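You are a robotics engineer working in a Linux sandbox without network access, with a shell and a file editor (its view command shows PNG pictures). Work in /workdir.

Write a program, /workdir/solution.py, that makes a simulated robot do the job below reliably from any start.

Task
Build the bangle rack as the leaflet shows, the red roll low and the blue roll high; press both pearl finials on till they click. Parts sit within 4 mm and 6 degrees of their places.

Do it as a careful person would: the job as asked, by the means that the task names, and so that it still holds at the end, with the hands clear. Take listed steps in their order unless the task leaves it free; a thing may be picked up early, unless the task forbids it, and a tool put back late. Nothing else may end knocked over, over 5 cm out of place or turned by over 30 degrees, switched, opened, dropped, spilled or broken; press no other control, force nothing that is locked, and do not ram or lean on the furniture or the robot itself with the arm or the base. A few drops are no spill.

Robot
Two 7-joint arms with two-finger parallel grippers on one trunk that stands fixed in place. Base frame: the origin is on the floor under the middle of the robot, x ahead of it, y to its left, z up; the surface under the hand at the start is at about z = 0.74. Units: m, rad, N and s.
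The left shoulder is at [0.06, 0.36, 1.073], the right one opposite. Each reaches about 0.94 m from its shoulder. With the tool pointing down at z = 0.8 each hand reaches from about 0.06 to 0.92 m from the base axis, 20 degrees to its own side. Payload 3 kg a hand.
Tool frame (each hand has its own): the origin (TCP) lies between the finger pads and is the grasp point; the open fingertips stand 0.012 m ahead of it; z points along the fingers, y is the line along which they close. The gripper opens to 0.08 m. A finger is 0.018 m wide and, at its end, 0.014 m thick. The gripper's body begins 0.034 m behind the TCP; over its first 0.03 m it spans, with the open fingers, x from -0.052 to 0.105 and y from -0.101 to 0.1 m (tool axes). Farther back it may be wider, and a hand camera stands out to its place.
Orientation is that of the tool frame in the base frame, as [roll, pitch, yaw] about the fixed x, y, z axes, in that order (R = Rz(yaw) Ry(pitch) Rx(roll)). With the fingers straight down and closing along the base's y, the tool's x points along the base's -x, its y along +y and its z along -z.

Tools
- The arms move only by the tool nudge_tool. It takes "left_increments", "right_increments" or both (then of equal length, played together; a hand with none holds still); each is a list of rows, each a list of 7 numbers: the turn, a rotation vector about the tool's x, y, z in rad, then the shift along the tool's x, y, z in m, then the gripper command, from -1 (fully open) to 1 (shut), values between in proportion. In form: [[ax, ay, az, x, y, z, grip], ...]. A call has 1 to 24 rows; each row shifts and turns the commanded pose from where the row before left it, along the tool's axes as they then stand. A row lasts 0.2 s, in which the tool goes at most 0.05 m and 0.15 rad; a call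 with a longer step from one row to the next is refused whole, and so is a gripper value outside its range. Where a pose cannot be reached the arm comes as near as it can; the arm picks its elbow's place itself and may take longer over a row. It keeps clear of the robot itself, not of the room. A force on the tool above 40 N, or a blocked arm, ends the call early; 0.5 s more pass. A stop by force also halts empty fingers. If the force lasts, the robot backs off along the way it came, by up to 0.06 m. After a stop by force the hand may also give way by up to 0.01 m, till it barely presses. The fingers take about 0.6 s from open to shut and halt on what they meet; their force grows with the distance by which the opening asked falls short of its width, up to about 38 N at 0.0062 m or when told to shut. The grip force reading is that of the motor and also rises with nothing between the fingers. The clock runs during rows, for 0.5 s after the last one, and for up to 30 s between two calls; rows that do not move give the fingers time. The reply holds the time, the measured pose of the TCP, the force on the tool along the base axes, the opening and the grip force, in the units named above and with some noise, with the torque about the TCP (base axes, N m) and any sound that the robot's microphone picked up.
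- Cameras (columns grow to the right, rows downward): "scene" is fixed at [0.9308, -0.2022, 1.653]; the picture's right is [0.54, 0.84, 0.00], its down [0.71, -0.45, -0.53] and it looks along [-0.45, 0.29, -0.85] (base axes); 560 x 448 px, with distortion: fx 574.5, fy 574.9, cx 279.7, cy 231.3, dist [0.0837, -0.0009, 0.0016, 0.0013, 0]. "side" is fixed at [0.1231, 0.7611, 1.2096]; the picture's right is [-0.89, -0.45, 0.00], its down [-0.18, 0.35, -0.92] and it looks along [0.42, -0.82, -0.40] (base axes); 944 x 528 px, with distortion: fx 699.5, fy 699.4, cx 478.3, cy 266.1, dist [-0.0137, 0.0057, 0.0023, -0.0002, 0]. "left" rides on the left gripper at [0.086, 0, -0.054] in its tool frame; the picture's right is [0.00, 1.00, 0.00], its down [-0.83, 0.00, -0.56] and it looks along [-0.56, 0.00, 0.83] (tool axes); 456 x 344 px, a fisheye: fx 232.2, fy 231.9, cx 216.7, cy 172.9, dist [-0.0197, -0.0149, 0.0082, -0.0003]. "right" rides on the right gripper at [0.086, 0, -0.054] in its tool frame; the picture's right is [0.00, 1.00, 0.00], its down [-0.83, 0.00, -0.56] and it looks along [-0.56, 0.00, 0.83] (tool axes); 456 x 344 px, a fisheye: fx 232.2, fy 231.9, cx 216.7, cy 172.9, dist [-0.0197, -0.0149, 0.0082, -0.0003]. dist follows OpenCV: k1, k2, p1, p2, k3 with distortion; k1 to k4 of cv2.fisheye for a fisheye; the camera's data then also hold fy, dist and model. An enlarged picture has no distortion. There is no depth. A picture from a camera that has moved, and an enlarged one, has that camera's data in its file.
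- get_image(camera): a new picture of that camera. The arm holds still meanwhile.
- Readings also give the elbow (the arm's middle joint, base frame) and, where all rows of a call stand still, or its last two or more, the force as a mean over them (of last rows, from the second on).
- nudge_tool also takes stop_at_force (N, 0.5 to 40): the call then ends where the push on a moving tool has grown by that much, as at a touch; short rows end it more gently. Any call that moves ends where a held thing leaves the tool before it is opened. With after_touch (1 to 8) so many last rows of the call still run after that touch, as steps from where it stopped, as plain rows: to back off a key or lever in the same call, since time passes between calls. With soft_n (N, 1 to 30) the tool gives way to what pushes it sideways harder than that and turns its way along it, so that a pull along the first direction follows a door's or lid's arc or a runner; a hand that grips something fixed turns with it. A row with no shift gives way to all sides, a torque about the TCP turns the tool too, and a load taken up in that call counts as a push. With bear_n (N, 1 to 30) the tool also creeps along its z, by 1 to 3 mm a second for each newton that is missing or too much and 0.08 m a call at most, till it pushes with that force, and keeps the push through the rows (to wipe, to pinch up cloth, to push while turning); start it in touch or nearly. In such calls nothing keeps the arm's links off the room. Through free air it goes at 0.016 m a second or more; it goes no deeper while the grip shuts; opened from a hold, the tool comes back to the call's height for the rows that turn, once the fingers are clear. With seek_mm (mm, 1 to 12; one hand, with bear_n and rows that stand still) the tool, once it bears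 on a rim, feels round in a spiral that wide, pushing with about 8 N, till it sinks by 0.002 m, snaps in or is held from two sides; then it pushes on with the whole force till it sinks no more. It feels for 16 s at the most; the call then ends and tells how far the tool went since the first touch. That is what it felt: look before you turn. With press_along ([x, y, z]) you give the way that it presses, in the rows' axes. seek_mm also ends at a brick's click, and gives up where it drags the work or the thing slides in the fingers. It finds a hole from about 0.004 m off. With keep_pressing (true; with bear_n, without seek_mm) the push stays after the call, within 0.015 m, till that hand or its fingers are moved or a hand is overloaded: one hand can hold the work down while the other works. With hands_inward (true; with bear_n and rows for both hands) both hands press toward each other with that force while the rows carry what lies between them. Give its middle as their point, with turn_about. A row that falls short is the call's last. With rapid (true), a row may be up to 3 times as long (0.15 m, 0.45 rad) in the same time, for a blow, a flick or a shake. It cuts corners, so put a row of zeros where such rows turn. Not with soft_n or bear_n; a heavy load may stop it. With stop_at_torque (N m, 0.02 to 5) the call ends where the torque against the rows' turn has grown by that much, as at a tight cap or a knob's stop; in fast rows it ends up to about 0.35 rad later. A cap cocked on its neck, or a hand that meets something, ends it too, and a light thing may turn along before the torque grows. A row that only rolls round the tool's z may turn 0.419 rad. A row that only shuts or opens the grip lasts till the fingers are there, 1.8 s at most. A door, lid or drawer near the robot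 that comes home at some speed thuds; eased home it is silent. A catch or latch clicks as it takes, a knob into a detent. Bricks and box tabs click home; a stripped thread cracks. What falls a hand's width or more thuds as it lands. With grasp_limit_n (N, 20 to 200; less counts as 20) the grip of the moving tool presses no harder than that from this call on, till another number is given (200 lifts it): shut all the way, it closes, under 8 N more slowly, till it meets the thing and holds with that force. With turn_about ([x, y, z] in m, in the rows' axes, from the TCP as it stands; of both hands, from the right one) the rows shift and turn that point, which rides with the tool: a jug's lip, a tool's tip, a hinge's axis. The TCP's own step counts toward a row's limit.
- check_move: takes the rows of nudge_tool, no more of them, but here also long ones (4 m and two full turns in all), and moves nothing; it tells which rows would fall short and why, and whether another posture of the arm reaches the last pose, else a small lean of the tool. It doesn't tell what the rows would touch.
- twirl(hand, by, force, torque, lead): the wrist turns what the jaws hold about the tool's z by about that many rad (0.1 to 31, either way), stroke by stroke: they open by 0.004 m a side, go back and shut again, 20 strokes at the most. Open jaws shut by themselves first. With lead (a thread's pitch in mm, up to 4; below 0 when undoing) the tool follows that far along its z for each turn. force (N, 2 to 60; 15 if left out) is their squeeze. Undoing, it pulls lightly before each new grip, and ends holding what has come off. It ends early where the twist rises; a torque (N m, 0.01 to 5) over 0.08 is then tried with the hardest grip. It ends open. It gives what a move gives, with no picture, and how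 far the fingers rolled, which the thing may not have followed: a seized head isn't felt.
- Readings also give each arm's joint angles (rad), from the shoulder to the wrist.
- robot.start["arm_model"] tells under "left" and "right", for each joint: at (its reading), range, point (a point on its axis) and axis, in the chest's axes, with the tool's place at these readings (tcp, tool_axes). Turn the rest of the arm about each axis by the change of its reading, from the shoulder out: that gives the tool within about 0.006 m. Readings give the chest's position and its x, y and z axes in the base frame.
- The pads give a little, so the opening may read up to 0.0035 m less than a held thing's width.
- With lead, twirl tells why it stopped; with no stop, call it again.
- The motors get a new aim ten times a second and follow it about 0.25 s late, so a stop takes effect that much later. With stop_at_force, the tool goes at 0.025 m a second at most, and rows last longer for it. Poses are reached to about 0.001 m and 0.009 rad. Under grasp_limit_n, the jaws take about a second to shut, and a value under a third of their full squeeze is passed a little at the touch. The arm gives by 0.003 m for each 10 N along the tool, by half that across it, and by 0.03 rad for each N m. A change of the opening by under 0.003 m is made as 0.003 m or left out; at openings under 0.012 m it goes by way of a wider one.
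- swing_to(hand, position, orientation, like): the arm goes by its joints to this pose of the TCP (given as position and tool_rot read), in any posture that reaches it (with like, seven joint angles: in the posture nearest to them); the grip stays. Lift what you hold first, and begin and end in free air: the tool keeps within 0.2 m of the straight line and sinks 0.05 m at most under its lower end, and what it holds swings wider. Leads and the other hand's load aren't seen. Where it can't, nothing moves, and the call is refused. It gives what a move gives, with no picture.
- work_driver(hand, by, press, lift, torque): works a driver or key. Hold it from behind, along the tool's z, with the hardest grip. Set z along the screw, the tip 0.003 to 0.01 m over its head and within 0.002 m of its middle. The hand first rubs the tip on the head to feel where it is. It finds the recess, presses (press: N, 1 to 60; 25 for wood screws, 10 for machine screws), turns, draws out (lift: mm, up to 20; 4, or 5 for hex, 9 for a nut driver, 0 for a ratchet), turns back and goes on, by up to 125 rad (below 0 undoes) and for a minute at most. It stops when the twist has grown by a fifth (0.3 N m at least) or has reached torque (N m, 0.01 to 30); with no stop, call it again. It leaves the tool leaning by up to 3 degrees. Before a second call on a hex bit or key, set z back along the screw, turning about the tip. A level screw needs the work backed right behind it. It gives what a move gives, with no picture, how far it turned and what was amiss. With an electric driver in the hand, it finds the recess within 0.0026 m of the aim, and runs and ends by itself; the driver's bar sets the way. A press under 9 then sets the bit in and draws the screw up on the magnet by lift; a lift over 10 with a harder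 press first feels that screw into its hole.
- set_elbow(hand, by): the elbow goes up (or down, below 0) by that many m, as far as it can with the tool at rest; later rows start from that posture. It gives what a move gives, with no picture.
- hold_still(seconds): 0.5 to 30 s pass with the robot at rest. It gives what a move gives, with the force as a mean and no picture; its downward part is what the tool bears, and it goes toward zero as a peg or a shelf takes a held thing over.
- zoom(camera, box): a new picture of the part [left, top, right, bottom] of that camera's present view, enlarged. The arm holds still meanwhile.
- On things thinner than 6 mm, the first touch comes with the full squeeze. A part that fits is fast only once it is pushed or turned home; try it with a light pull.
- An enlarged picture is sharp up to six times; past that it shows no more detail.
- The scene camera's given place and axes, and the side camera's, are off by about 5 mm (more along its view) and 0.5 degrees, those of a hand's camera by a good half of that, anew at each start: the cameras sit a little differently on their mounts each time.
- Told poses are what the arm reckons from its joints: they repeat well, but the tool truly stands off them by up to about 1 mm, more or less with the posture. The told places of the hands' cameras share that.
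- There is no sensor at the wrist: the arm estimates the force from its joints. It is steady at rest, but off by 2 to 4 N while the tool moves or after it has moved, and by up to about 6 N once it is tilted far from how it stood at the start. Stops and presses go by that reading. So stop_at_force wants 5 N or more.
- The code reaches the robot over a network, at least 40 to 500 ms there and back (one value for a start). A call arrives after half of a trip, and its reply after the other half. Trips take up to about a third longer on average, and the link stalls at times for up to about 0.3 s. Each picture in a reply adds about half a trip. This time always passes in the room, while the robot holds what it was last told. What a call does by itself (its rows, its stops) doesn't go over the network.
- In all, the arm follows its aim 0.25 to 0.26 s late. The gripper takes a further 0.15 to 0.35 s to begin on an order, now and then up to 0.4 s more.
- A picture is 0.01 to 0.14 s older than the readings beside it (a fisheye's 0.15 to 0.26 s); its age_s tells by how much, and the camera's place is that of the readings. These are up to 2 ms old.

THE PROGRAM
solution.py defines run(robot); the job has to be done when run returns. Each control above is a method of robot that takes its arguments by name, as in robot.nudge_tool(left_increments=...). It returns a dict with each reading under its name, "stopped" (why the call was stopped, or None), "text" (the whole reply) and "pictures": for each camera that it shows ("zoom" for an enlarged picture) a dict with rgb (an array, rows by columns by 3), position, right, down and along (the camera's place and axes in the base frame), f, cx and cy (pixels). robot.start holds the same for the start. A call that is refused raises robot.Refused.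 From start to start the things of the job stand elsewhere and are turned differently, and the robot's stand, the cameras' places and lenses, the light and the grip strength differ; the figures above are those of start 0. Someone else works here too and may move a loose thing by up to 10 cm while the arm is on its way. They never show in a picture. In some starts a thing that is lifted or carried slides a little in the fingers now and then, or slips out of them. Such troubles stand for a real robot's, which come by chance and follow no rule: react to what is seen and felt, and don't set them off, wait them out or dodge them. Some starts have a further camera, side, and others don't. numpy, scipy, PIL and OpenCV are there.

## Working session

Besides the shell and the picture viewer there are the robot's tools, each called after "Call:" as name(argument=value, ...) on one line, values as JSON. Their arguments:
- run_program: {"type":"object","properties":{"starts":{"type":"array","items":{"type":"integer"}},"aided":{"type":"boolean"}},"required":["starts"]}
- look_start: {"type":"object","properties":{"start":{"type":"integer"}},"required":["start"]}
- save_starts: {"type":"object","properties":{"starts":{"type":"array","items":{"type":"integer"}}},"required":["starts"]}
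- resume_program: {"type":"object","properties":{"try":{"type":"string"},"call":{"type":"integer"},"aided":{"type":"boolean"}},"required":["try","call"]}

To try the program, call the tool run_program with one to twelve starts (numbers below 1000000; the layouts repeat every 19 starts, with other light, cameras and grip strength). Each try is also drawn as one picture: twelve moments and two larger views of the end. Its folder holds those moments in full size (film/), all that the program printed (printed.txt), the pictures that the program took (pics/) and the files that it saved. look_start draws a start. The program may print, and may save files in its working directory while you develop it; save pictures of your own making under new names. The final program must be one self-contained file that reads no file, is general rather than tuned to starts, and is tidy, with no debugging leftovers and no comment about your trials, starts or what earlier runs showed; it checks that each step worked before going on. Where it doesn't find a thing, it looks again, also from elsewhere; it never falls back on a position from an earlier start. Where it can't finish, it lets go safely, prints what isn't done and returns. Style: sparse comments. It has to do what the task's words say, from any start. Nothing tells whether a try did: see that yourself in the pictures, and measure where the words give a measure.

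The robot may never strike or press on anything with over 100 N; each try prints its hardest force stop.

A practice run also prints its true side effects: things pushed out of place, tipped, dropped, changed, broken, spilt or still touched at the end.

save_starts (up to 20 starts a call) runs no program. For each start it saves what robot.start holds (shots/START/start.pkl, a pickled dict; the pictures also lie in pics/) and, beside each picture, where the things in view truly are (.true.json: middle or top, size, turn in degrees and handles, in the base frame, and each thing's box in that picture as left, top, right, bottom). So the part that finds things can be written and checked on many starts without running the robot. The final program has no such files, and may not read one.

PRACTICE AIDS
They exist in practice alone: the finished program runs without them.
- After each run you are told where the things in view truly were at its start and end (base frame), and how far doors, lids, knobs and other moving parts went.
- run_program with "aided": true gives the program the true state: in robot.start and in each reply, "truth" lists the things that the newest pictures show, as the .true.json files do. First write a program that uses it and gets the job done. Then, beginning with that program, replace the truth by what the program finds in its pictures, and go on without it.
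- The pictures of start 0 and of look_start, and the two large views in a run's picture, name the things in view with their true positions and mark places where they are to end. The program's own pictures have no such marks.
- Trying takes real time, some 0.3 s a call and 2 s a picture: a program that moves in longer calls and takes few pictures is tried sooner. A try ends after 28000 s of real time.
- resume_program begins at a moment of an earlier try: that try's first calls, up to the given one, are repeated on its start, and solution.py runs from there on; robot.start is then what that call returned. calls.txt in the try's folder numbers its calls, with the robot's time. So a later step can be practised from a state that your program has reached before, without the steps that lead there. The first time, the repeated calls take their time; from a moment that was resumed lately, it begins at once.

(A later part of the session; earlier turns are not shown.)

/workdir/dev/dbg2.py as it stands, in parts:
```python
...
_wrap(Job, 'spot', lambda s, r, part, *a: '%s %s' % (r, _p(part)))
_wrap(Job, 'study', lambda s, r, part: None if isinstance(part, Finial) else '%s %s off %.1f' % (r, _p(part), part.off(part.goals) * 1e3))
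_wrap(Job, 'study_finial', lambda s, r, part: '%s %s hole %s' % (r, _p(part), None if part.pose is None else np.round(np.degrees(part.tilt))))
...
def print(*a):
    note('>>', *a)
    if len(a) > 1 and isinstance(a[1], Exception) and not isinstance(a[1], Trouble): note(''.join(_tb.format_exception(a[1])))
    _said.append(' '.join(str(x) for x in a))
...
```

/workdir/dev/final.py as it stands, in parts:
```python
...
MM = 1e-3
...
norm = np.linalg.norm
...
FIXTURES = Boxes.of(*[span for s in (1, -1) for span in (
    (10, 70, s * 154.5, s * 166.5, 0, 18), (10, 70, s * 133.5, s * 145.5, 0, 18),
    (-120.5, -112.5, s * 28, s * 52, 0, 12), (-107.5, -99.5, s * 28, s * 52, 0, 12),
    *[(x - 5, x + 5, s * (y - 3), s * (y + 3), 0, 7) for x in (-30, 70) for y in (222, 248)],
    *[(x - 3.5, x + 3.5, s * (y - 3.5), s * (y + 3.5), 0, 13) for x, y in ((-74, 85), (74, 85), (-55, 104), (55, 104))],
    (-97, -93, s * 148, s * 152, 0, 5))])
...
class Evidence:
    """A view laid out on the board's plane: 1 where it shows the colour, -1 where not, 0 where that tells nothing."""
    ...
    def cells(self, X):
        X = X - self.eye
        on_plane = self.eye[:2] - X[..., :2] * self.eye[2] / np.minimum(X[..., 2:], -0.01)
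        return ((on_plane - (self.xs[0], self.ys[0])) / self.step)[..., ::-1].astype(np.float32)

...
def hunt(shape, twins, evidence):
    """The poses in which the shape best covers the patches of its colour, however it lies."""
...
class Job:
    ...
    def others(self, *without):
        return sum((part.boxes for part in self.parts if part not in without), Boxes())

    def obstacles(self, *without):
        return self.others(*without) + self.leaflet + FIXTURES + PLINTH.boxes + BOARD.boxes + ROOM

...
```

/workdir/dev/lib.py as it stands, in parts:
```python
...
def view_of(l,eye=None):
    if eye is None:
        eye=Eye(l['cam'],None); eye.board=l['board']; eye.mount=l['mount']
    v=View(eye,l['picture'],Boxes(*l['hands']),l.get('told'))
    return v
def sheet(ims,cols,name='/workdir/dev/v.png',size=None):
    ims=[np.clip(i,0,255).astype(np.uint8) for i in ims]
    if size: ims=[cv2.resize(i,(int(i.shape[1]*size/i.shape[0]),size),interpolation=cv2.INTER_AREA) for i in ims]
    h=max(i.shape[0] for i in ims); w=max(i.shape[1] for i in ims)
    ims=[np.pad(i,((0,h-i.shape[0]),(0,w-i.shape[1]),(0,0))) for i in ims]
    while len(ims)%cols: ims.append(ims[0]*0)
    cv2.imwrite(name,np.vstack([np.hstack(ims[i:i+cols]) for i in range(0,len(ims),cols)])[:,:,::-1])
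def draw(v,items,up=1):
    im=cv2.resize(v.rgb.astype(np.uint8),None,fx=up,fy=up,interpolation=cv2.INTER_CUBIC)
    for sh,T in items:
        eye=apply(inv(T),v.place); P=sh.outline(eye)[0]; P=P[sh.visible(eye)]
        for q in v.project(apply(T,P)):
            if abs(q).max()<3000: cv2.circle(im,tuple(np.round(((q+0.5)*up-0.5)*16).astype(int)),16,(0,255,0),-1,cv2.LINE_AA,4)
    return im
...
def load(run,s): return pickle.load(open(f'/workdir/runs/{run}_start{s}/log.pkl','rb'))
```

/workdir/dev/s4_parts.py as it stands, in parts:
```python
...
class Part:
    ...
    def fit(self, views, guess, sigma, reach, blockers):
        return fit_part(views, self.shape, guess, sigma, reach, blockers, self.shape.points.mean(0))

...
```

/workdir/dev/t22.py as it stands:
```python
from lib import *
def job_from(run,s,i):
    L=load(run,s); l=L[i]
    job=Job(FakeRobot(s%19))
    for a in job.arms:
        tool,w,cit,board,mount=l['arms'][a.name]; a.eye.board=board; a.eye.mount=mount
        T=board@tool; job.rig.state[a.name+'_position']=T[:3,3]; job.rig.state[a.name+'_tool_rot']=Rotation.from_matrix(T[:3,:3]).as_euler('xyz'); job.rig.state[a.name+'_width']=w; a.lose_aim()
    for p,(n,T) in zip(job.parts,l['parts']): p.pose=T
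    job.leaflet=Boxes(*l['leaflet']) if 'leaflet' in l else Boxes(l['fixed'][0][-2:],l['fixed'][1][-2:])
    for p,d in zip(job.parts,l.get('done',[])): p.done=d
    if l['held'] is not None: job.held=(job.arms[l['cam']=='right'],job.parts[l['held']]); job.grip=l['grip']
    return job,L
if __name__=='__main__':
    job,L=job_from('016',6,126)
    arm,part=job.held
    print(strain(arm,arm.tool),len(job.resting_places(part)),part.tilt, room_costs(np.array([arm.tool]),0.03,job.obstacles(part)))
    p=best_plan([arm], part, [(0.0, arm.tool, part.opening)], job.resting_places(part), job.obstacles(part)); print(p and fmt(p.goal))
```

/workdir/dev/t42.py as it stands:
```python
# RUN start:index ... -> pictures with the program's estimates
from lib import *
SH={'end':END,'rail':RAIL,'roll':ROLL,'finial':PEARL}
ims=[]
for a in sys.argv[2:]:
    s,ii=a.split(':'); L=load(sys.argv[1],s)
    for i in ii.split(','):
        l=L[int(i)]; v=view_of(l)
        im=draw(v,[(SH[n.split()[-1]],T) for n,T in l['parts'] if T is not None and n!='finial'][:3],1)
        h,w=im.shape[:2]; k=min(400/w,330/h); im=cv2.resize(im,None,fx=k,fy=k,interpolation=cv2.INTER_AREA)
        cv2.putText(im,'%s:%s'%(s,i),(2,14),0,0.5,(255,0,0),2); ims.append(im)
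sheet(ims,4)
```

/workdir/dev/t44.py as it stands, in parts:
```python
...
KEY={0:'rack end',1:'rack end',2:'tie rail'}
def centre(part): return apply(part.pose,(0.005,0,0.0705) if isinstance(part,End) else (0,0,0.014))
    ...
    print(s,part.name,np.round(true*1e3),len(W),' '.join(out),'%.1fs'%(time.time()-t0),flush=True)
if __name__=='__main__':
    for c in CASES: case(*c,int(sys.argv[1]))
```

Call:
run_program(starts=[1,3,4,6,8,9,10,12,13,15,16,18], aided=true)

```text
start 1: the program ran to its end; ended at 214 s after 128 calls; force stops 0; side effects: none; picture: runs/022_start1/film.png
truly, at the start (base frame, m): rack end middle [0.583, 0.19, 0.822], turned -90.0 degrees; rack end middle [0.573, -0.11, 0.822], turned 90.0 degrees; tie rail middle [0.428, 0.04, 0.766], turned -90.0 degrees; bangle roll middle [0.523, 0.307, 0.767], turned 7.0 degrees; bangle roll middle [0.528, -0.17, 0.767], turned -13.0 degrees; pearl finial middle [0.664, 0.236, 0.76], turned -129.0 degrees; pearl finial middle [0.36, 0.125, 0.749], turned 56.0 degrees; bangle rack leaflet middle [0.804, 0.103, 0.873], turned -88.0 degrees; rack plinth middle [0.538, 0.04, 0.763], turned -90.0 degrees; grey work board middle [0.538, 0.04, 0.755], turned -90.0 degrees
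truly, at the end (base frame, m): rack end middle [0.583, 0.19, 0.822], turned -90.0 degrees; rack end middle [0.573, -0.11, 0.822], turned 90.0 degrees; tie rail middle [0.428, 0.04, 0.766], turned -90.0 degrees; bangle roll middle [0.522, 0.316, 0.767], turned 6.0 degrees; bangle roll middle [0.53, -0.163, 0.767], turned -13.0 degrees; pearl finial middle [0.664, 0.236, 0.76], turned -129.0 degrees; pearl finial middle [0.36, 0.125, 0.749], turned 56.0 degrees; bangle rack leaflet middle [0.804, 0.103, 0.873], turned -88.0 degrees; rack plinth middle [0.538, 0.04, 0.763], turned -90.0 degrees; grey work board middle [0.538, 0.04, 0.755], turned -90.0 degrees
e 2024, in build
    self.locate(part)
    ~~~~~~~~~~~^^^^^^
  File "solution.py", line 1800, in locate
    self.search(part)
    ~~~~~~~~~~~^^^^^^
  File "solution.py", line 1717, in search
    found = len(views) > 1 and self.spot(part, views[-3:]) and self.study(part, [view])
                                                               ~~~~~~~~~~^^^^^^^^^^^^^^
  File "solution.py", line 2183, in g
    s = after(self, r, *a)
TypeError: <lambda>() takes 3 positional arguments but 4 were given

trouble: FORCED DROP left end f0.24 at [ 67. 150. 156.]

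start 3: the program ran to its end; ended at 261 s after 172 calls; force stops 0; side effects: none; picture: runs/022_start3/film.png
truly, at the start (base frame, m): rack end middle [0.583, 0.09, 0.822], turned -90.0 degrees; rack end middle [0.573, -0.21, 0.822], turned 90.0 degrees; tie rail middle [0.428, -0.06, 0.766], turned -90.0 degrees; bangle roll middle [0.443, 0.2, 0.767], turned -123.0 degrees; bangle roll middle [0.558, -0.295, 0.77], turned 0.0 degrees; pearl finial middle [0.421, 0.07, 0.76], turned -61.0 degrees; pearl finial middle [0.542, -0.338, 0.76], turned -60.0 degrees; rack plinth middle [0.538, -0.06, 0.763], turned -90.0 degrees; grey work board middle [0.538, -0.06, 0.755], turned -90.0 degrees
truly, at the end (base frame, m): rack end middle [0.569, 0.121, 0.771], turned 90.0 degrees; rack end middle [0.573, -0.21, 0.822], turned 90.0 degrees; tie rail middle [0.428, -0.06, 0.766], turned -90.0 degrees; bangle roll middle [0.445, 0.199, 0.767], turned -123.0 degrees; bangle roll middle [0.558, -0.295, 0.77], turned 0.0 degrees; pearl finial middle [0.421, 0.07, 0.76], turned -61.0 degrees; pearl finial middle [0.542, -0.338, 0.76], turned -60.0 degrees; bangle rack leaflet middle [0.796, -0.072, 0.873], turned -89.0 degrees; rack plinth middle [0.538, -0.06, 0.763], turned -90.0 degrees; grey work board middle [0.538, -0.06, 0.755], turned -90.0 degrees
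e 2024, in build
    self.locate(part)
    ~~~~~~~~~~~^^^^^^
  File "solution.py", line 1800, in locate
    self.search(part)
    ~~~~~~~~~~~^^^^^^
  File "solution.py", line 1717, in search
    found = len(views) > 1 and self.spot(part, views[-3:]) and self.study(part, [view])
                                                               ~~~~~~~~~~^^^^^^^^^^^^^^
  File "solution.py", line 2183, in g
    s = after(self, r, *a)
TypeError: <lambda>() takes 3 positional arguments but 4 were given

trouble: FORCED DROP left end f0.27 at [ 57. 131. 155.]

start 4: the program ran to its end; ended at 455 s after 263 calls; force stops 0; side effects: none; picture: runs/022_start4/film.png
truly, at the start (base frame, m): rack end middle [0.483, 0.19, 0.822], turned -90.0 degrees; rack end middle [0.473, -0.11, 0.822], turned 90.0 degrees; tie rail middle [0.328, 0.04, 0.766], turned -90.0 degrees; bangle roll middle [0.533, 0.44, 0.755], turned 169.0 degrees; bangle roll middle [0.474, -0.246, 0.766], turned 70.0 degrees; pearl finial middle [0.324, 0.259, 0.76], turned 107.0 degrees; pearl finial middle [0.344, -0.083, 0.76], turned 69.0 degrees; bangle rack leaflet middle [0.718, -0.032, 0.873], turned -87.0 degrees; rack plinth middle [0.438, 0.04, 0.763], turned -90.0 degrees; grey work board middle [0.438, 0.04, 0.755], turned -90.0 degrees
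truly, at the end (base frame, m): rack end middle [0.443, 0.115, 0.826], turned -90.0 degrees; rack end middle [0.443, -0.035, 0.826], turned -90.0 degrees; tie rail middle [0.328, 0.04, 0.766], turned -90.0 degrees; bangle roll middle [0.533, 0.44, 0.755], turned 169.0 degrees; bangle roll middle [0.474, -0.247, 0.766], turned 69.0 degrees; pearl finial middle [0.324, 0.259, 0.76], turned 107.0 degrees; pearl finial middle [0.344, -0.083, 0.76], turned 69.0 degrees
trouble: FORCED DROP left end f0.95 at [ 27.  75. 145.] | trouble: FORCED DROP right end f0.90 at [ 26. -80. 155.] | not done: tie rail, red roll, blue roll, finial, finial

start 6: the program ran to its end; ended at 209 s after 129 calls; force stops 0; side effects: none; picture: runs/022_start6/film.png
truly, at the start (base frame, m): rack end middle [0.633, 0.19, 0.822], turned -90.0 degrees; rack end middle [0.623, -0.11, 0.822], turned 90.0 degrees; tie rail middle [0.478, 0.04, 0.766], turned -90.0 degrees; bangle roll middle [0.509, 0.25, 0.767], turned 97.0 degrees; bangle roll middle [0.614, -0.235, 0.767], turned -105.0 degrees; pearl finial middle [0.459, 0.278, 0.76], turned 4.0 degrees; pearl finial middle [0.424, -0.215, 0.748], turned 51.0 degrees; rack plinth middle [0.588, 0.04, 0.763], turned -90.0 degrees; grey work board middle [0.588, 0.04, 0.755], turned -90.0 degrees; bangle rack leaflet middle [0.877, -0.069, 0.873], turned -101.0 degrees
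truly, at the end (base frame, m): rack end middle [0.593, 0.115, 0.826], turned -90.0 degrees; rack end middle [0.623, -0.11, 0.822], turned 90.0 degrees; tie rail middle [0.478, 0.04, 0.766], turned -90.0 degrees; bangle roll middle [0.516, 0.251, 0.767], turned 97.0 degrees; bangle roll middle [0.617, -0.236, 0.767], turned -105.0 degrees; pearl finial middle [0.459, 0.278, 0.76], turned 4.0 degrees; pearl finial middle [0.424, -0.215, 0.748], turned 51.0 degrees; rack plinth middle [0.588, 0.04, 0.763], turned -90.0 degrees; grey work board middle [0.588, 0.04, 0.755], turned -90.0 degrees; bangle rack leaflet middle [0.877, -0.069, 0.873], turned -101.0 degrees
e 2024, in build
    self.locate(part)
    ~~~~~~~~~~~^^^^^^
  File "solution.py", line 1800, in locate
    self.search(part)
    ~~~~~~~~~~~^^^^^^
  File "solution.py", line 1717, in search
    found = len(views) > 1 and self.spot(part, views[-3:]) and self.study(part, [view])
                                                               ~~~~~~~~~~^^^^^^^^^^^^^^
  File "solution.py", line 2183, in g
    s = after(self, r, *a)
TypeError: <lambda>() takes 3 positional arguments but 4 were given

trouble: FORCED DROP left end f0.91 at [ 27.  75. 156.]

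start 8: the program ran to its end; ended at 200 s after 130 calls; force stops 0; side effects: none; picture: runs/022_start8/film.png
truly, at the start (base frame, m): rack end middle [0.683, 0.09, 0.822], turned -90.0 degrees; rack end middle [0.673, -0.21, 0.822], turned 90.0 degrees; tie rail middle [0.528, -0.06, 0.766], turned -90.0 degrees; bangle roll middle [0.517, 0.37, 0.755], turned -153.0 degrees; bangle roll middle [0.523, -0.324, 0.767], turned 76.0 degrees; pearl finial middle [0.5, -0.044, 0.76], turned 39.0 degrees; pearl finial middle [0.765, -0.252, 0.76], turned 128.0 degrees; rack plinth middle [0.638, -0.06, 0.763], turned -90.0 degrees; grey work board middle [0.638, -0.06, 0.755], turned -90.0 degrees
truly, at the end (base frame, m): rack end middle [0.643, 0.015, 0.826], turned -90.0 degrees; rack end middle [0.673, -0.21, 0.822], turned 90.0 degrees; tie rail middle [0.528, -0.06, 0.766], turned -90.0 degrees; bangle roll middle [0.517, 0.37, 0.755], turned -153.0 degrees; bangle roll middle [0.526, -0.325, 0.767], turned 76.0 degrees; pearl finial middle [0.5, -0.044, 0.76], turned 38.0 degrees; pearl finial middle [0.765, -0.252, 0.76], turned 128.0 degrees; rack plinth middle [0.638, -0.06, 0.763], turned -90.0 degrees; grey work board middle [0.638, -0.06, 0.755], turned -90.0 degrees; bangle rack leaflet middle [0.944, -0.045, 0.873], turned -78.0 degrees
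e 2024, in build
    self.locate(part)
    ~~~~~~~~~~~^^^^^^
  File "solution.py", line 1800, in locate
    self.search(part)
    ~~~~~~~~~~~^^^^^^
  File "solution.py", line 1717, in search
    found = len(views) > 1 and self.spot(part, views[-3:]) and self.study(part, [view])
                                                               ~~~~~~~~~~^^^^^^^^^^^^^^
  File "solution.py", line 2183, in g
    s = after(self, r, *a)
TypeError: <lambda>() takes 3 positional arguments but 4 were given

trouble: FORCED DROP left end f0.90 at [ 27.  75. 155.]

start 9: the program ran to its end; ended at 181 s after 128 calls; force stops 0; side effects: none; picture: runs/022_start9/film.png
truly, at the start (base frame, m): rack end middle [0.583, 0.19, 0.822], turned -90.0 degrees; rack end middle [0.573, -0.11, 0.822], turned 90.0 degrees; tie rail middle [0.428, 0.04, 0.766], turned -90.0 degrees; bangle roll middle [0.626, 0.418, 0.755], turned -61.0 degrees; bangle roll middle [0.649, 0.036, 0.767], turned -88.0 degrees; pearl finial middle [0.407, -0.092, 0.76], turned -139.0 degrees; pearl finial middle [0.531, -0.177, 0.76], turned 15.0 degrees; rack plinth middle [0.538, 0.04, 0.763], turned -90.0 degrees; grey work board middle [0.538, 0.04, 0.755], turned -90.0 degrees; bangle rack leaflet middle [0.826, 0.091, 0.873], turned -97.0 degrees
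truly, at the end (base frame, m): rack end middle [0.543, 0.115, 0.826], turned -90.0 degrees; rack end middle [0.573, -0.11, 0.822], turned 90.0 degrees; tie rail middle [0.428, 0.04, 0.766], turned -90.0 degrees; bangle roll middle [0.626, 0.418, 0.755], turned -61.0 degrees; bangle roll middle [0.649, 0.036, 0.767], turned -88.0 degrees; pearl finial middle [0.407, -0.092, 0.76], turned -139.0 degrees; pearl finial middle [0.531, -0.177, 0.76], turned 15.0 degrees; rack plinth middle [0.538, 0.04, 0.763], turned -90.0 degrees; grey work board middle [0.538, 0.04, 0.755], turned -90.0 degrees; bangle rack leaflet middle [0.826, 0.091, 0.873], turned -97.0 degrees
e 2024, in build
    self.locate(part)
    ~~~~~~~~~~~^^^^^^
  File "solution.py", line 1800, in locate
    self.search(part)
    ~~~~~~~~~~~^^^^^^
  File "solution.py", line 1717, in search
    found = len(views) > 1 and self.spot(part, views[-3:]) and self.study(part, [view])
                                                               ~~~~~~~~~~^^^^^^^^^^^^^^
  File "solution.py", line 2183, in g
    s = after(self, r, *a)
TypeError: <lambda>() takes 3 positional arguments but 4 were given

trouble: FORCED DROP left end f0.83 at [ 28.  75. 156.]

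start 10: the program ran to its end; ended at 236 s after 128 calls; force stops 0; side effects: none; picture: runs/022_start10/film.png
truly, at the start (base frame, m): rack end middle [0.633, 0.09, 0.822], turned -90.0 degrees; rack end middle [0.623, -0.21, 0.822], turned 90.0 degrees; tie rail middle [0.478, -0.06, 0.766], turned -90.0 degrees; bangle roll middle [0.596, 0.193, 0.767], turned 137.0 degrees; bangle roll middle [0.519, -0.309, 0.767], turned -25.0 degrees; pearl finial middle [0.449, 0.133, 0.76], turned 142.0 degrees; pearl finial middle [0.463, -0.182, 0.76], turned 50.0 degrees; rack plinth middle [0.588, -0.06, 0.763], turned -90.0 degrees; grey work board middle [0.588, -0.06, 0.755], turned -90.0 degrees; bangle rack leaflet middle [0.897, -0.072, 0.873], turned -88.0 degrees
truly, at the end (base frame, m): rack end middle [0.632, 0.09, 0.822], turned -91.0 degrees; rack end middle [0.623, -0.21, 0.822], turned 90.0 degrees; tie rail middle [0.478, -0.06, 0.766], turned -90.0 degrees; bangle roll middle [0.597, 0.194, 0.767], turned 137.0 degrees; bangle roll middle [0.519, -0.308, 0.767], turned -25.0 degrees; pearl finial middle [0.449, 0.133, 0.76], turned 142.0 degrees; pearl finial middle [0.463, -0.182, 0.76], turned 50.0 degrees; rack plinth middle [0.588, -0.06, 0.763], turned -90.0 degrees; grey work board middle [0.588, -0.06, 0.755], turned -90.0 degrees; bangle rack leaflet middle [0.897, -0.072, 0.873], turned -88.0 degrees
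e 2024, in build
    self.locate(part)
    ~~~~~~~~~~~^^^^^^
  File "solution.py", line 1800, in locate
    self.search(part)
    ~~~~~~~~~~~^^^^^^
  File "solution.py", line 1717, in search
    found = len(views) > 1 and self.spot(part, views[-3:]) and self.study(part, [view])
                                                               ~~~~~~~~~~^^^^^^^^^^^^^^
  File "solution.py", line 2183, in g
    s = after(self, r, *a)
TypeError: <lambda>() takes 3 positional arguments but 4 were given

trouble: FORCED DROP left end f0.18 at [ 68. 151. 156.]

start 12: the program ran to its end; ended at 277 s after 169 calls; force stops 0; side effects: none; picture: runs/022_start12/film.png
truly, at the start (base frame, m): rack end middle [0.483, 0.19, 0.822], turned -90.0 degrees; rack end middle [0.473, -0.11, 0.822], turned 90.0 degrees; tie rail middle [0.328, 0.04, 0.766], turned -90.0 degrees; bangle roll middle [0.476, 0.242, 0.767], turned -175.0 degrees; bangle roll middle [0.485, -0.149, 0.767], turned 169.0 degrees; pearl finial middle [0.541, 0.077, 0.76], turned 31.0 degrees; pearl finial middle [0.244, -0.124, 0.748], turned 98.0 degrees; bangle rack leaflet middle [0.714, -0.011, 0.873], turned -84.0 degrees; rack plinth middle [0.438, 0.04, 0.763], turned -90.0 degrees; grey work board middle [0.438, 0.04, 0.755], turned -90.0 degrees
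truly, at the end (base frame, m): rack end middle [0.476, 0.221, 0.783], turned -85.0 degrees; rack end middle [0.473, -0.11, 0.822], turned 90.0 degrees; tie rail middle [0.328, 0.04, 0.766], turned -90.0 degrees; bangle roll middle [0.476, 0.236, 0.767], turned -175.0 degrees; bangle roll middle [0.485, -0.149, 0.767], turned 169.0 degrees; pearl finial middle [0.487, 0.431, 0.748], turned 31.0 degrees; pearl finial middle [0.244, -0.124, 0.748], turned 98.0 degrees; rack plinth middle [0.438, 0.04, 0.763], turned -90.0 degrees; grey work board middle [0.438, 0.04, 0.755], turned -90.0 degrees; bangle rack leaflet middle [0.714, -0.011, 0.873], turned -84.0 degrees
e 2024, in build
    self.locate(part)
    ~~~~~~~~~~~^^^^^^
  File "solution.py", line 1800, in locate
    self.search(part)
    ~~~~~~~~~~~^^^^^^
  File "solution.py", line 1717, in search
    found = len(views) > 1 and self.spot(part, views[-3:]) and self.study(part, [view])
                                                               ~~~~~~~~~~^^^^^^^^^^^^^^
  File "solution.py", line 2183, in g
    s = after(self, r, *a)
TypeError: <lambda>() takes 3 positional arguments but 4 were given

trouble: FORCED DROP left end f0.38 at [ 56. 131. 180.]

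start 13: the program ran to its end; ended at 259 s after 182 calls; force stops 0; side effects: none; picture: runs/022_start13/film.png
truly, at the start (base frame, m): rack end middle [0.633, 0.09, 0.822], turned -90.0 degrees; rack end middle [0.623, -0.21, 0.822], turned 90.0 degrees; tie rail middle [0.478, -0.06, 0.766], turned -90.0 degrees; bangle roll middle [0.573, 0.136, 0.767], turned 167.0 degrees; bangle roll middle [0.532, -0.26, 0.767], turned -169.0 degrees; pearl finial middle [0.706, -0.032, 0.76], turned 39.0 degrees; pearl finial middle [0.655, -0.337, 0.76], turned 154.0 degrees; rack plinth middle [0.588, -0.06, 0.763], turned -90.0 degrees; grey work board middle [0.588, -0.06, 0.755], turned -90.0 degrees; bangle rack leaflet middle [0.9, -0.121, 0.873], turned -86.0 degrees
truly, at the end (base frame, m): rack end middle [0.593, 0.015, 0.826], turned -90.0 degrees; rack end middle [0.548, -0.135, 0.778], turned -135.0 degrees; tie rail middle [0.478, -0.06, 0.766], turned -90.0 degrees; bangle roll middle [0.573, 0.136, 0.767], turned 167.0 degrees; bangle roll middle [0.532, -0.26, 0.767], turned -169.0 degrees; pearl finial middle [0.706, -0.032, 0.76], turned 39.0 degrees; pearl finial middle [0.655, -0.337, 0.76], turned 154.0 degrees; rack plinth middle [0.588, -0.06, 0.763], turned -90.0 degrees; grey work board middle [0.588, -0.06, 0.755], turned -90.0 degrees; bangle rack leaflet middle [0.9, -0.121, 0.873], turned -86.0 degrees
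e 2024, in build
    self.locate(part)
    ~~~~~~~~~~~^^^^^^
  File "solution.py", line 1800, in locate
    self.search(part)
    ~~~~~~~~~~~^^^^^^
  File "solution.py", line 1717, in search
    found = len(views) > 1 and self.spot(part, views[-3:]) and self.study(part, [view])
                                                               ~~~~~~~~~~^^^^^^^^^^^^^^
  File "solution.py", line 2183, in g
    s = after(self, r, *a)
TypeError: <lambda>() takes 3 positional arguments but 4 were given

trouble: FORCED DROP left end f0.97 at [ 26.  76. 146.] | trouble: FORCED DROP right end f0.65 at [  23. -100.  156.]

start 15: the program ran to its end; ended at 363 s after 182 calls; force stops 0; side effects: none; picture: runs/022_start15/film.png
truly, at the start (base frame, m): rack end middle [0.683, 0.09, 0.822], turned -90.0 degrees; rack end middle [0.673, -0.21, 0.822], turned 90.0 degrees; tie rail middle [0.528, -0.06, 0.766], turned -90.0 degrees; bangle roll middle [0.59, 0.145, 0.767], turned -12.0 degrees; bangle roll middle [0.572, -0.333, 0.767], turned 87.0 degrees; pearl finial middle [0.72, 0.261, 0.748], turned 47.0 degrees; pearl finial middle [0.748, -0.161, 0.76], turned 60.0 degrees; rack plinth middle [0.638, -0.06, 0.763], turned -90.0 degrees; grey work board middle [0.638, -0.06, 0.755], turned -90.0 degrees
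truly, at the end (base frame, m): rack end middle [0.77, -0.061, 0.764], turned -180.0 degrees; rack end middle [0.673, -0.21, 0.822], turned 90.0 degrees; tie rail middle [0.528, -0.06, 0.766], turned -90.0 degrees; bangle roll middle [0.59, 0.148, 0.767], turned -12.0 degrees; bangle roll middle [0.575, -0.333, 0.767], turned 87.0 degrees; pearl finial middle [0.72, 0.261, 0.748], turned 47.0 degrees; pearl finial middle [0.748, -0.161, 0.76], turned 60.0 degrees; bangle rack leaflet middle [0.948, -0.12, 0.873], turned -96.0 degrees; rack plinth middle [0.638, -0.06, 0.763], turned -90.0 degrees; grey work board middle [0.638, -0.06, 0.755], turned -90.0 degrees
e 2024, in build
    self.locate(part)
    ~~~~~~~~~~~^^^^^^
  File "solution.py", line 1800, in locate
    self.search(part)
    ~~~~~~~~~~~^^^^^^
  File "solution.py", line 1717, in search
    found = len(views) > 1 and self.spot(part, views[-3:]) and self.study(part, [view])
                                                               ~~~~~~~~~~^^^^^^^^^^^^^^
  File "solution.py", line 2183, in g
    s = after(self, r, *a)
TypeError: <lambda>() takes 3 positional arguments but 4 were given

trouble: FORCED DROP left end f0.40 at [ 55. 132. 181.] | trouble: the left end is not to be found

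start 16: the program ran to its end; ended at 173 s after 113 calls; force stops 0; side effects: none; picture: runs/022_start16/film.png
truly, at the start (base frame, m): rack end middle [0.583, 0.19, 0.822], turned -90.0 degrees; rack end middle [0.573, -0.11, 0.822], turned 90.0 degrees; tie rail middle [0.428, 0.04, 0.766], turned -90.0 degrees; bangle roll middle [0.568, 0.267, 0.771], turned -169.0 degrees; bangle roll middle [0.466, -0.229, 0.767], turned 160.0 degrees; pearl finial middle [0.546, 0.331, 0.748], turned -104.0 degrees; pearl finial middle [0.605, 0.164, 0.76], turned -94.0 degrees; rack plinth middle [0.538, 0.04, 0.763], turned -90.0 degrees; grey work board middle [0.538, 0.04, 0.755], turned -90.0 degrees; bangle rack leaflet middle [0.84, 0.095, 0.873], turned -93.0 degrees
truly, at the end (base frame, m): rack end middle [0.624, 0.19, 0.824], turned -90.0 degrees; rack end middle [0.573, -0.11, 0.822], turned 90.0 degrees; tie rail middle [0.428, 0.04, 0.766], turned -90.0 degrees; bangle roll middle [0.568, 0.267, 0.771], turned -169.0 degrees; bangle roll middle [0.466, -0.229, 0.767], turned 160.0 degrees; pearl finial middle [0.546, 0.331, 0.748], turned -104.0 degrees; pearl finial middle [0.605, 0.164, 0.76], turned -94.0 degrees; rack plinth middle [0.538, 0.04, 0.763], turned -90.0 degrees; grey work board middle [0.538, 0.04, 0.755], turned -90.0 degrees; bangle rack leaflet middle [0.84, 0.095, 0.873], turned -93.0 degrees
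e 2024, in build
    self.locate(part)
    ~~~~~~~~~~~^^^^^^
  File "solution.py", line 1800, in locate
    self.search(part)
    ~~~~~~~~~~~^^^^^^
  File "solution.py", line 1717, in search
    found = len(views) > 1 and self.spot(part, views[-3:]) and self.study(part, [view])
                                                               ~~~~~~~~~~^^^^^^^^^^^^^^
  File "solution.py", line 2183, in g
    s = after(self, r, *a)
TypeError: <lambda>() takes 3 positional arguments but 4 were given

trouble: the left hand was stopped: stopped in row 2 (left hand): the

start 18: the program ran to its end; ended at 190 s after 132 calls; force stops 0; side effects: none; picture: runs/022_start18/film.png
truly, at the start (base frame, m): rack end middle [0.533, 0.19, 0.822], turned -90.0 degrees; rack end middle [0.523, -0.11, 0.822], turned 90.0 degrees; tie rail middle [0.378, 0.04, 0.766], turned -90.0 degrees; bangle roll middle [0.421, 0.317, 0.767], turned -5.0 degrees; bangle roll middle [0.382, -0.181, 0.767], turned 115.0 degrees; pearl finial middle [0.653, 0.193, 0.748], turned 116.0 degrees; pearl finial middle [0.424, 0.226, 0.76], turned 80.0 degrees; bangle rack leaflet middle [0.759, -0.032, 0.873], turned -89.0 degrees; rack plinth middle [0.488, 0.04, 0.763], turned -90.0 degrees; grey work board middle [0.488, 0.04, 0.755], turned -90.0 degrees
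truly, at the end (base frame, m): rack end middle [0.513, 0.153, 0.822], turned -90.0 degrees; rack end middle [0.523, -0.11, 0.822], turned 90.0 degrees; tie rail middle [0.378, 0.04, 0.766], turned -90.0 degrees; bangle roll middle [0.421, 0.317, 0.767], turned -5.0 degrees; bangle roll middle [0.382, -0.181, 0.767], turned 115.0 degrees; pearl finial middle [0.653, 0.193, 0.748], turned 116.0 degrees; pearl finial middle [0.424, 0.226, 0.76], turned 80.0 degrees; rack plinth middle [0.488, 0.04, 0.763], turned -90.0 degrees; grey work board middle [0.488, 0.04, 0.755], turned -90.0 degrees; bangle rack leaflet middle [0.759, -0.032, 0.873], turned -89.0 degrees
e 2024, in build
    self.locate(part)
    ~~~~~~~~~~~^^^^^^
  File "solution.py", line 1800, in locate
    self.search(part)
    ~~~~~~~~~~~^^^^^^
  File "solution.py", line 1717, in search
    found = len(views) > 1 and self.spot(part, views[-3:]) and self.study(part, [view])
                                                               ~~~~~~~~~~^^^^^^^^^^^^^^
  File "solution.py", line 2183, in g
    s = after(self, r, *a)
TypeError: <lambda>() takes 3 positional arguments but 4 were given

trouble: FORCED DROP left end f0.53 at [ 48. 112. 156.]
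```

```bash
cd /workdir/dev; sed -i "s/_wrap(Job, 'study', lambda s, r, part: /_wrap(Job, 'study', lambda s, r, part, *a: /" dbg2.py; grep -A14 "take left" ../runs/022_start16/notes.txt | cut -c1-330; echo; grep -A40 FORCED ../runs/022_start15/notes.txt | grep -v "^ " | cut -c1-200 | head -24
```

```text
#91 take left end left c0.36 hand [ 66.7 149.9 104.1   0.   -0.   -0.2] w0.030 to [ 0. 75.] t0
#97 t150 confirm left end L23 sh 0.93 est [ 44.5 150.1  71.2] err [-0.5  0.1  1.2] yaw -90.0 tilt 0
#99 t154 touch False tool [ 67.  149.7 103.9] F [-1.6 -0.8  0.6]
   #101 nudge_tool ['stopped in row 2 (left hand): the held thing left the tool; the commanded pose is now the measured one']
>> trouble: the left hand was stopped: stopped in row 2 (left hand): the held thing left the tool; the commanded pose is now the measured one
#103 t160 recover 
#110 t167 spot True left end L25 sh 0.53 est [ 63.5 151.4  83.6] err [-22.5   1.4  11.6] yaw -90.0 tilt 21 cpu1.7
Traceback (most recent call last):
  File "solution.py", line 2246, in run
    try: _run(Spy(robot))
         ~~~~^^^^^^^^^^^^
  File "solution.py", line 2127, in run
    step()
    ~~~~^^
  File "solution.py", line 2118, in run

>> trouble: FORCED DROP left end f0.40 at [ 55. 132. 181.]
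#113 t207 recover 
#120 t216 spot False left end L26 sh 0.99  cpu1.8
#123 t221 spot False left end L27 sh 0.99  cpu2.7
#126 t228 spot False left end L28 sh 0.99  cpu2.7
#129 t236 spot False left end L29 sh 0.99  cpu2.6
#132 t243 spot False left end L30 sh 0.99  cpu2.5
#135 t249 spot False left end L31 sh 0.99  cpu2.5
#139 t260 spot False left end L32 sh 0.99  cpu2.4
#143 t270 spot False left end L33 sh 0.99  cpu2.3
#147 t282 spot False left end L34 sh 0.99  cpu2.4
#150 t289 spot False left end L35 sh 0.99  cpu2.7
#153 t295 spot False left end L36 sh 0.99  cpu2.5
>> trouble: the left end is not to be found
#153 t295 recover 
#160 t310 spot False left end L38 sh 0.99  cpu1.8
#163 t316 spot False left end L39 sh 0.99  cpu2.5
#166 t322 spot False left end L40 sh 0.99  cpu2.5
#169 t329 spot False left end L41 sh 0.99  cpu2.6
#172 t336 spot False left end L42 sh 0.99  cpu2.5
#175 t343 spot False left end L43 sh 0.99  cpu2.5
#179 t353 spot True left end L44 sh 0.59 est [63.  -0.2 94. ] err [-69.    0.8  82. ] yaw -180.0 tilt 100 cpu2.4
Traceback (most recent call last):
```

```bash
cd /workdir/dev; python3 t42.py 022 15:25,26,27,28 16:24,25 3:25,26
```

```text
(no output)
```

View /workdir/dev/v.png

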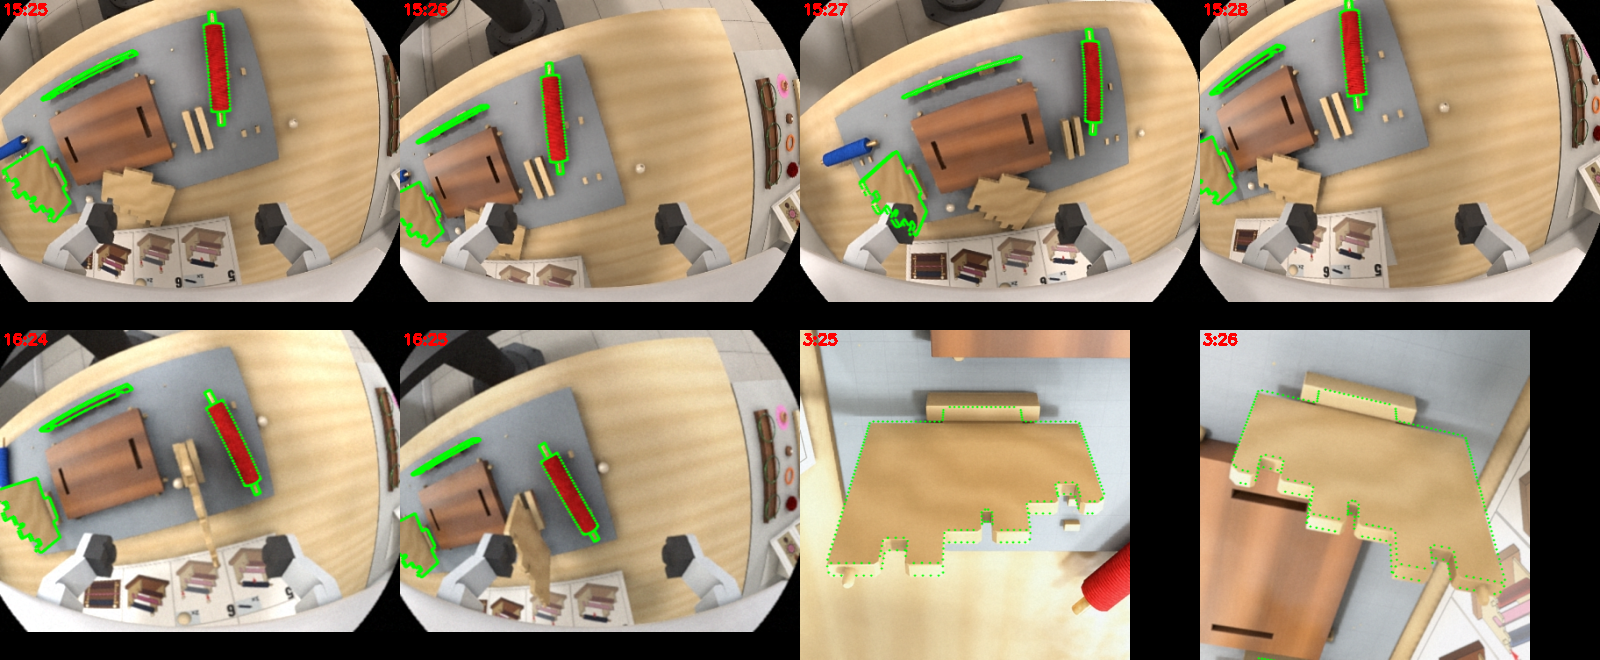

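```bash
cd /workdir/dev; cat > t45.py <<'E'
from t44 import *
def dbg(run,s,k,i0,count):
    L=load(run,s)
    if i0 is None: i0=next(i for i,l in enumerate(L) if i>20 and l['parts'][k][1] is None)
    job,_=job_from(run,s,i0); part=job.parts[k]; job.held=None
    W=[l for l in L[i0:i0+16] if l['picture'].get('model')=='fisheye'][:count]
    ts=[(np.array(t['centre'])-L[i0]['P'],t) for l in W for t in l['truth'] if t['name']==KEY[k]]
    if k<2 and job.parts[1-k].pose is not None: ts=[t for t in ts if norm(t[0]-centre(job.parts[1-k]))>0.01]
    true=ts[0][0]; part.pose=None; part.last=true
    views=[view_of(l) for l in W]
    clutter = job.others(part) + FIXTURES
    alike = job.leaflet + clutter
    t0=time.time()
    ev=[Evidence(v,part.colour,clutter,alike) for v in views]
    found=hunt(part.shape,part.twins,ev); out=[]
    for T in found:
        f=part.fit(views,T,part.loose_sigma,4*MM,job.obstacles(part))
        part.pose=T; a=norm(centre(part)-true); part.pose=f.pose
        out.append('%.0f>%.0f/%.2f'%(a*1e3,norm(centre(part)-true)*1e3,f.share))
    print(s,np.round(true*1e3),ts[0][1]['tilt'],len(W),*out,'%.1fs'%(time.time()-t0),flush=True)
    ims=[]
    for v,e in zip(views,ev):
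        ims.append(cv2.resize(draw(v,[(part.shape,T) for T in found[:1]]),(400,300)))
    for v,e in zip(views,ev):
        c=e.cells(true)[::-1].astype(int)
        ims.append(cv2.resize(np.repeat((e.image[c[0]-75:c[0]+75,c[1]-100:c[1]+100][::-1,::-1,None]+1)*127,3,2),(400,300)))
    return ims
C=[('022',15,0,None),('022',16,0,None),('022',1,0,None),('022',3,0,None),('022',10,0,None),('022',12,0,None),('022',13,1,None),('022',18,0,None),('021',13,0,27),('021',6,0,25),('021',10,1,35),('021',12,1,41)]
if __name__=='__main__':
    ims=[dbg(*c,int(sys.argv[1])) for c in C]
    sheet(ims[0]+ims[1],int(sys.argv[1])*2)
E
python3 t45.py 2
```

```text
15 [132.  -1.  12.] 100 2 100>103/0.33 78>79/0.35 87>89/0.36 44>45/0.33 56>49/0.30 59>58/0.33 1.6s
16 [ 86. 150.  72.] 21 2 21>25/0.51 22>29/0.53 19>25/0.53 22>25/0.51 20>20/0.48 28>25/0.32 1.5s
1 [ 45. 150.  70.] 0 2 17>16/0.47 17>16/0.48 22>28/0.41 25>31/0.40 27>31/0.40 29>33/0.44 1.4s
3 [ 31. 181.  19.] 101 2 37>44/0.19 36>43/0.20 10>11/0.21 9>5/0.25 21>23/0.18 22>22/0.18 1.6s
10 [ 44. 150.  70.] 0 2 16>13/0.42 22>30/0.45 16>17/0.37 22>29/0.47 18>17/0.37 22>29/0.46 1.5s
12 [ 38. 181.  31.] 80 2 6>2/0.88 5>2/0.88 7>2/0.88 7>2/0.88 5>2/0.88 7>2/0.88 1.6s
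13 [-40. -75.  26.] 90 2 9>8/0.25 9>8/0.25 9>8/0.23 8>6/0.20 10>8/0.24 3>1/0.97 1.7s
18 [ 25. 113.  70.] 0 2 18>18/0.44 17>18/0.42 17>18/0.44 17>18/0.44 18>18/0.44 20>18/0.42 1.5s
13 [ 94. 137.  72.] 25 2 4>1/0.84 4>1/0.84 5>1/0.85 4>1/0.84 21>16/0.38 19>16/0.39 1.8s
6 [ 26. 112.  70.] 0 2 3>1/0.88 3>1/0.88 3>1/0.88 3>1/0.88 2>1/0.87 3>1/0.88 1.5s
10 [  21. -113.   86.] 11 2 8>27/0.39 3>2/0.80 16>9/0.36 27>28/0.43 3>4/0.36 17>13/0.38 1.7s
12 [  27. -185.   32.] 80 2 4>1/0.95 5>1/0.95 4>1/0.95 9>1/0.95 9>1/0.95 11>1/0.95 1.7s
```

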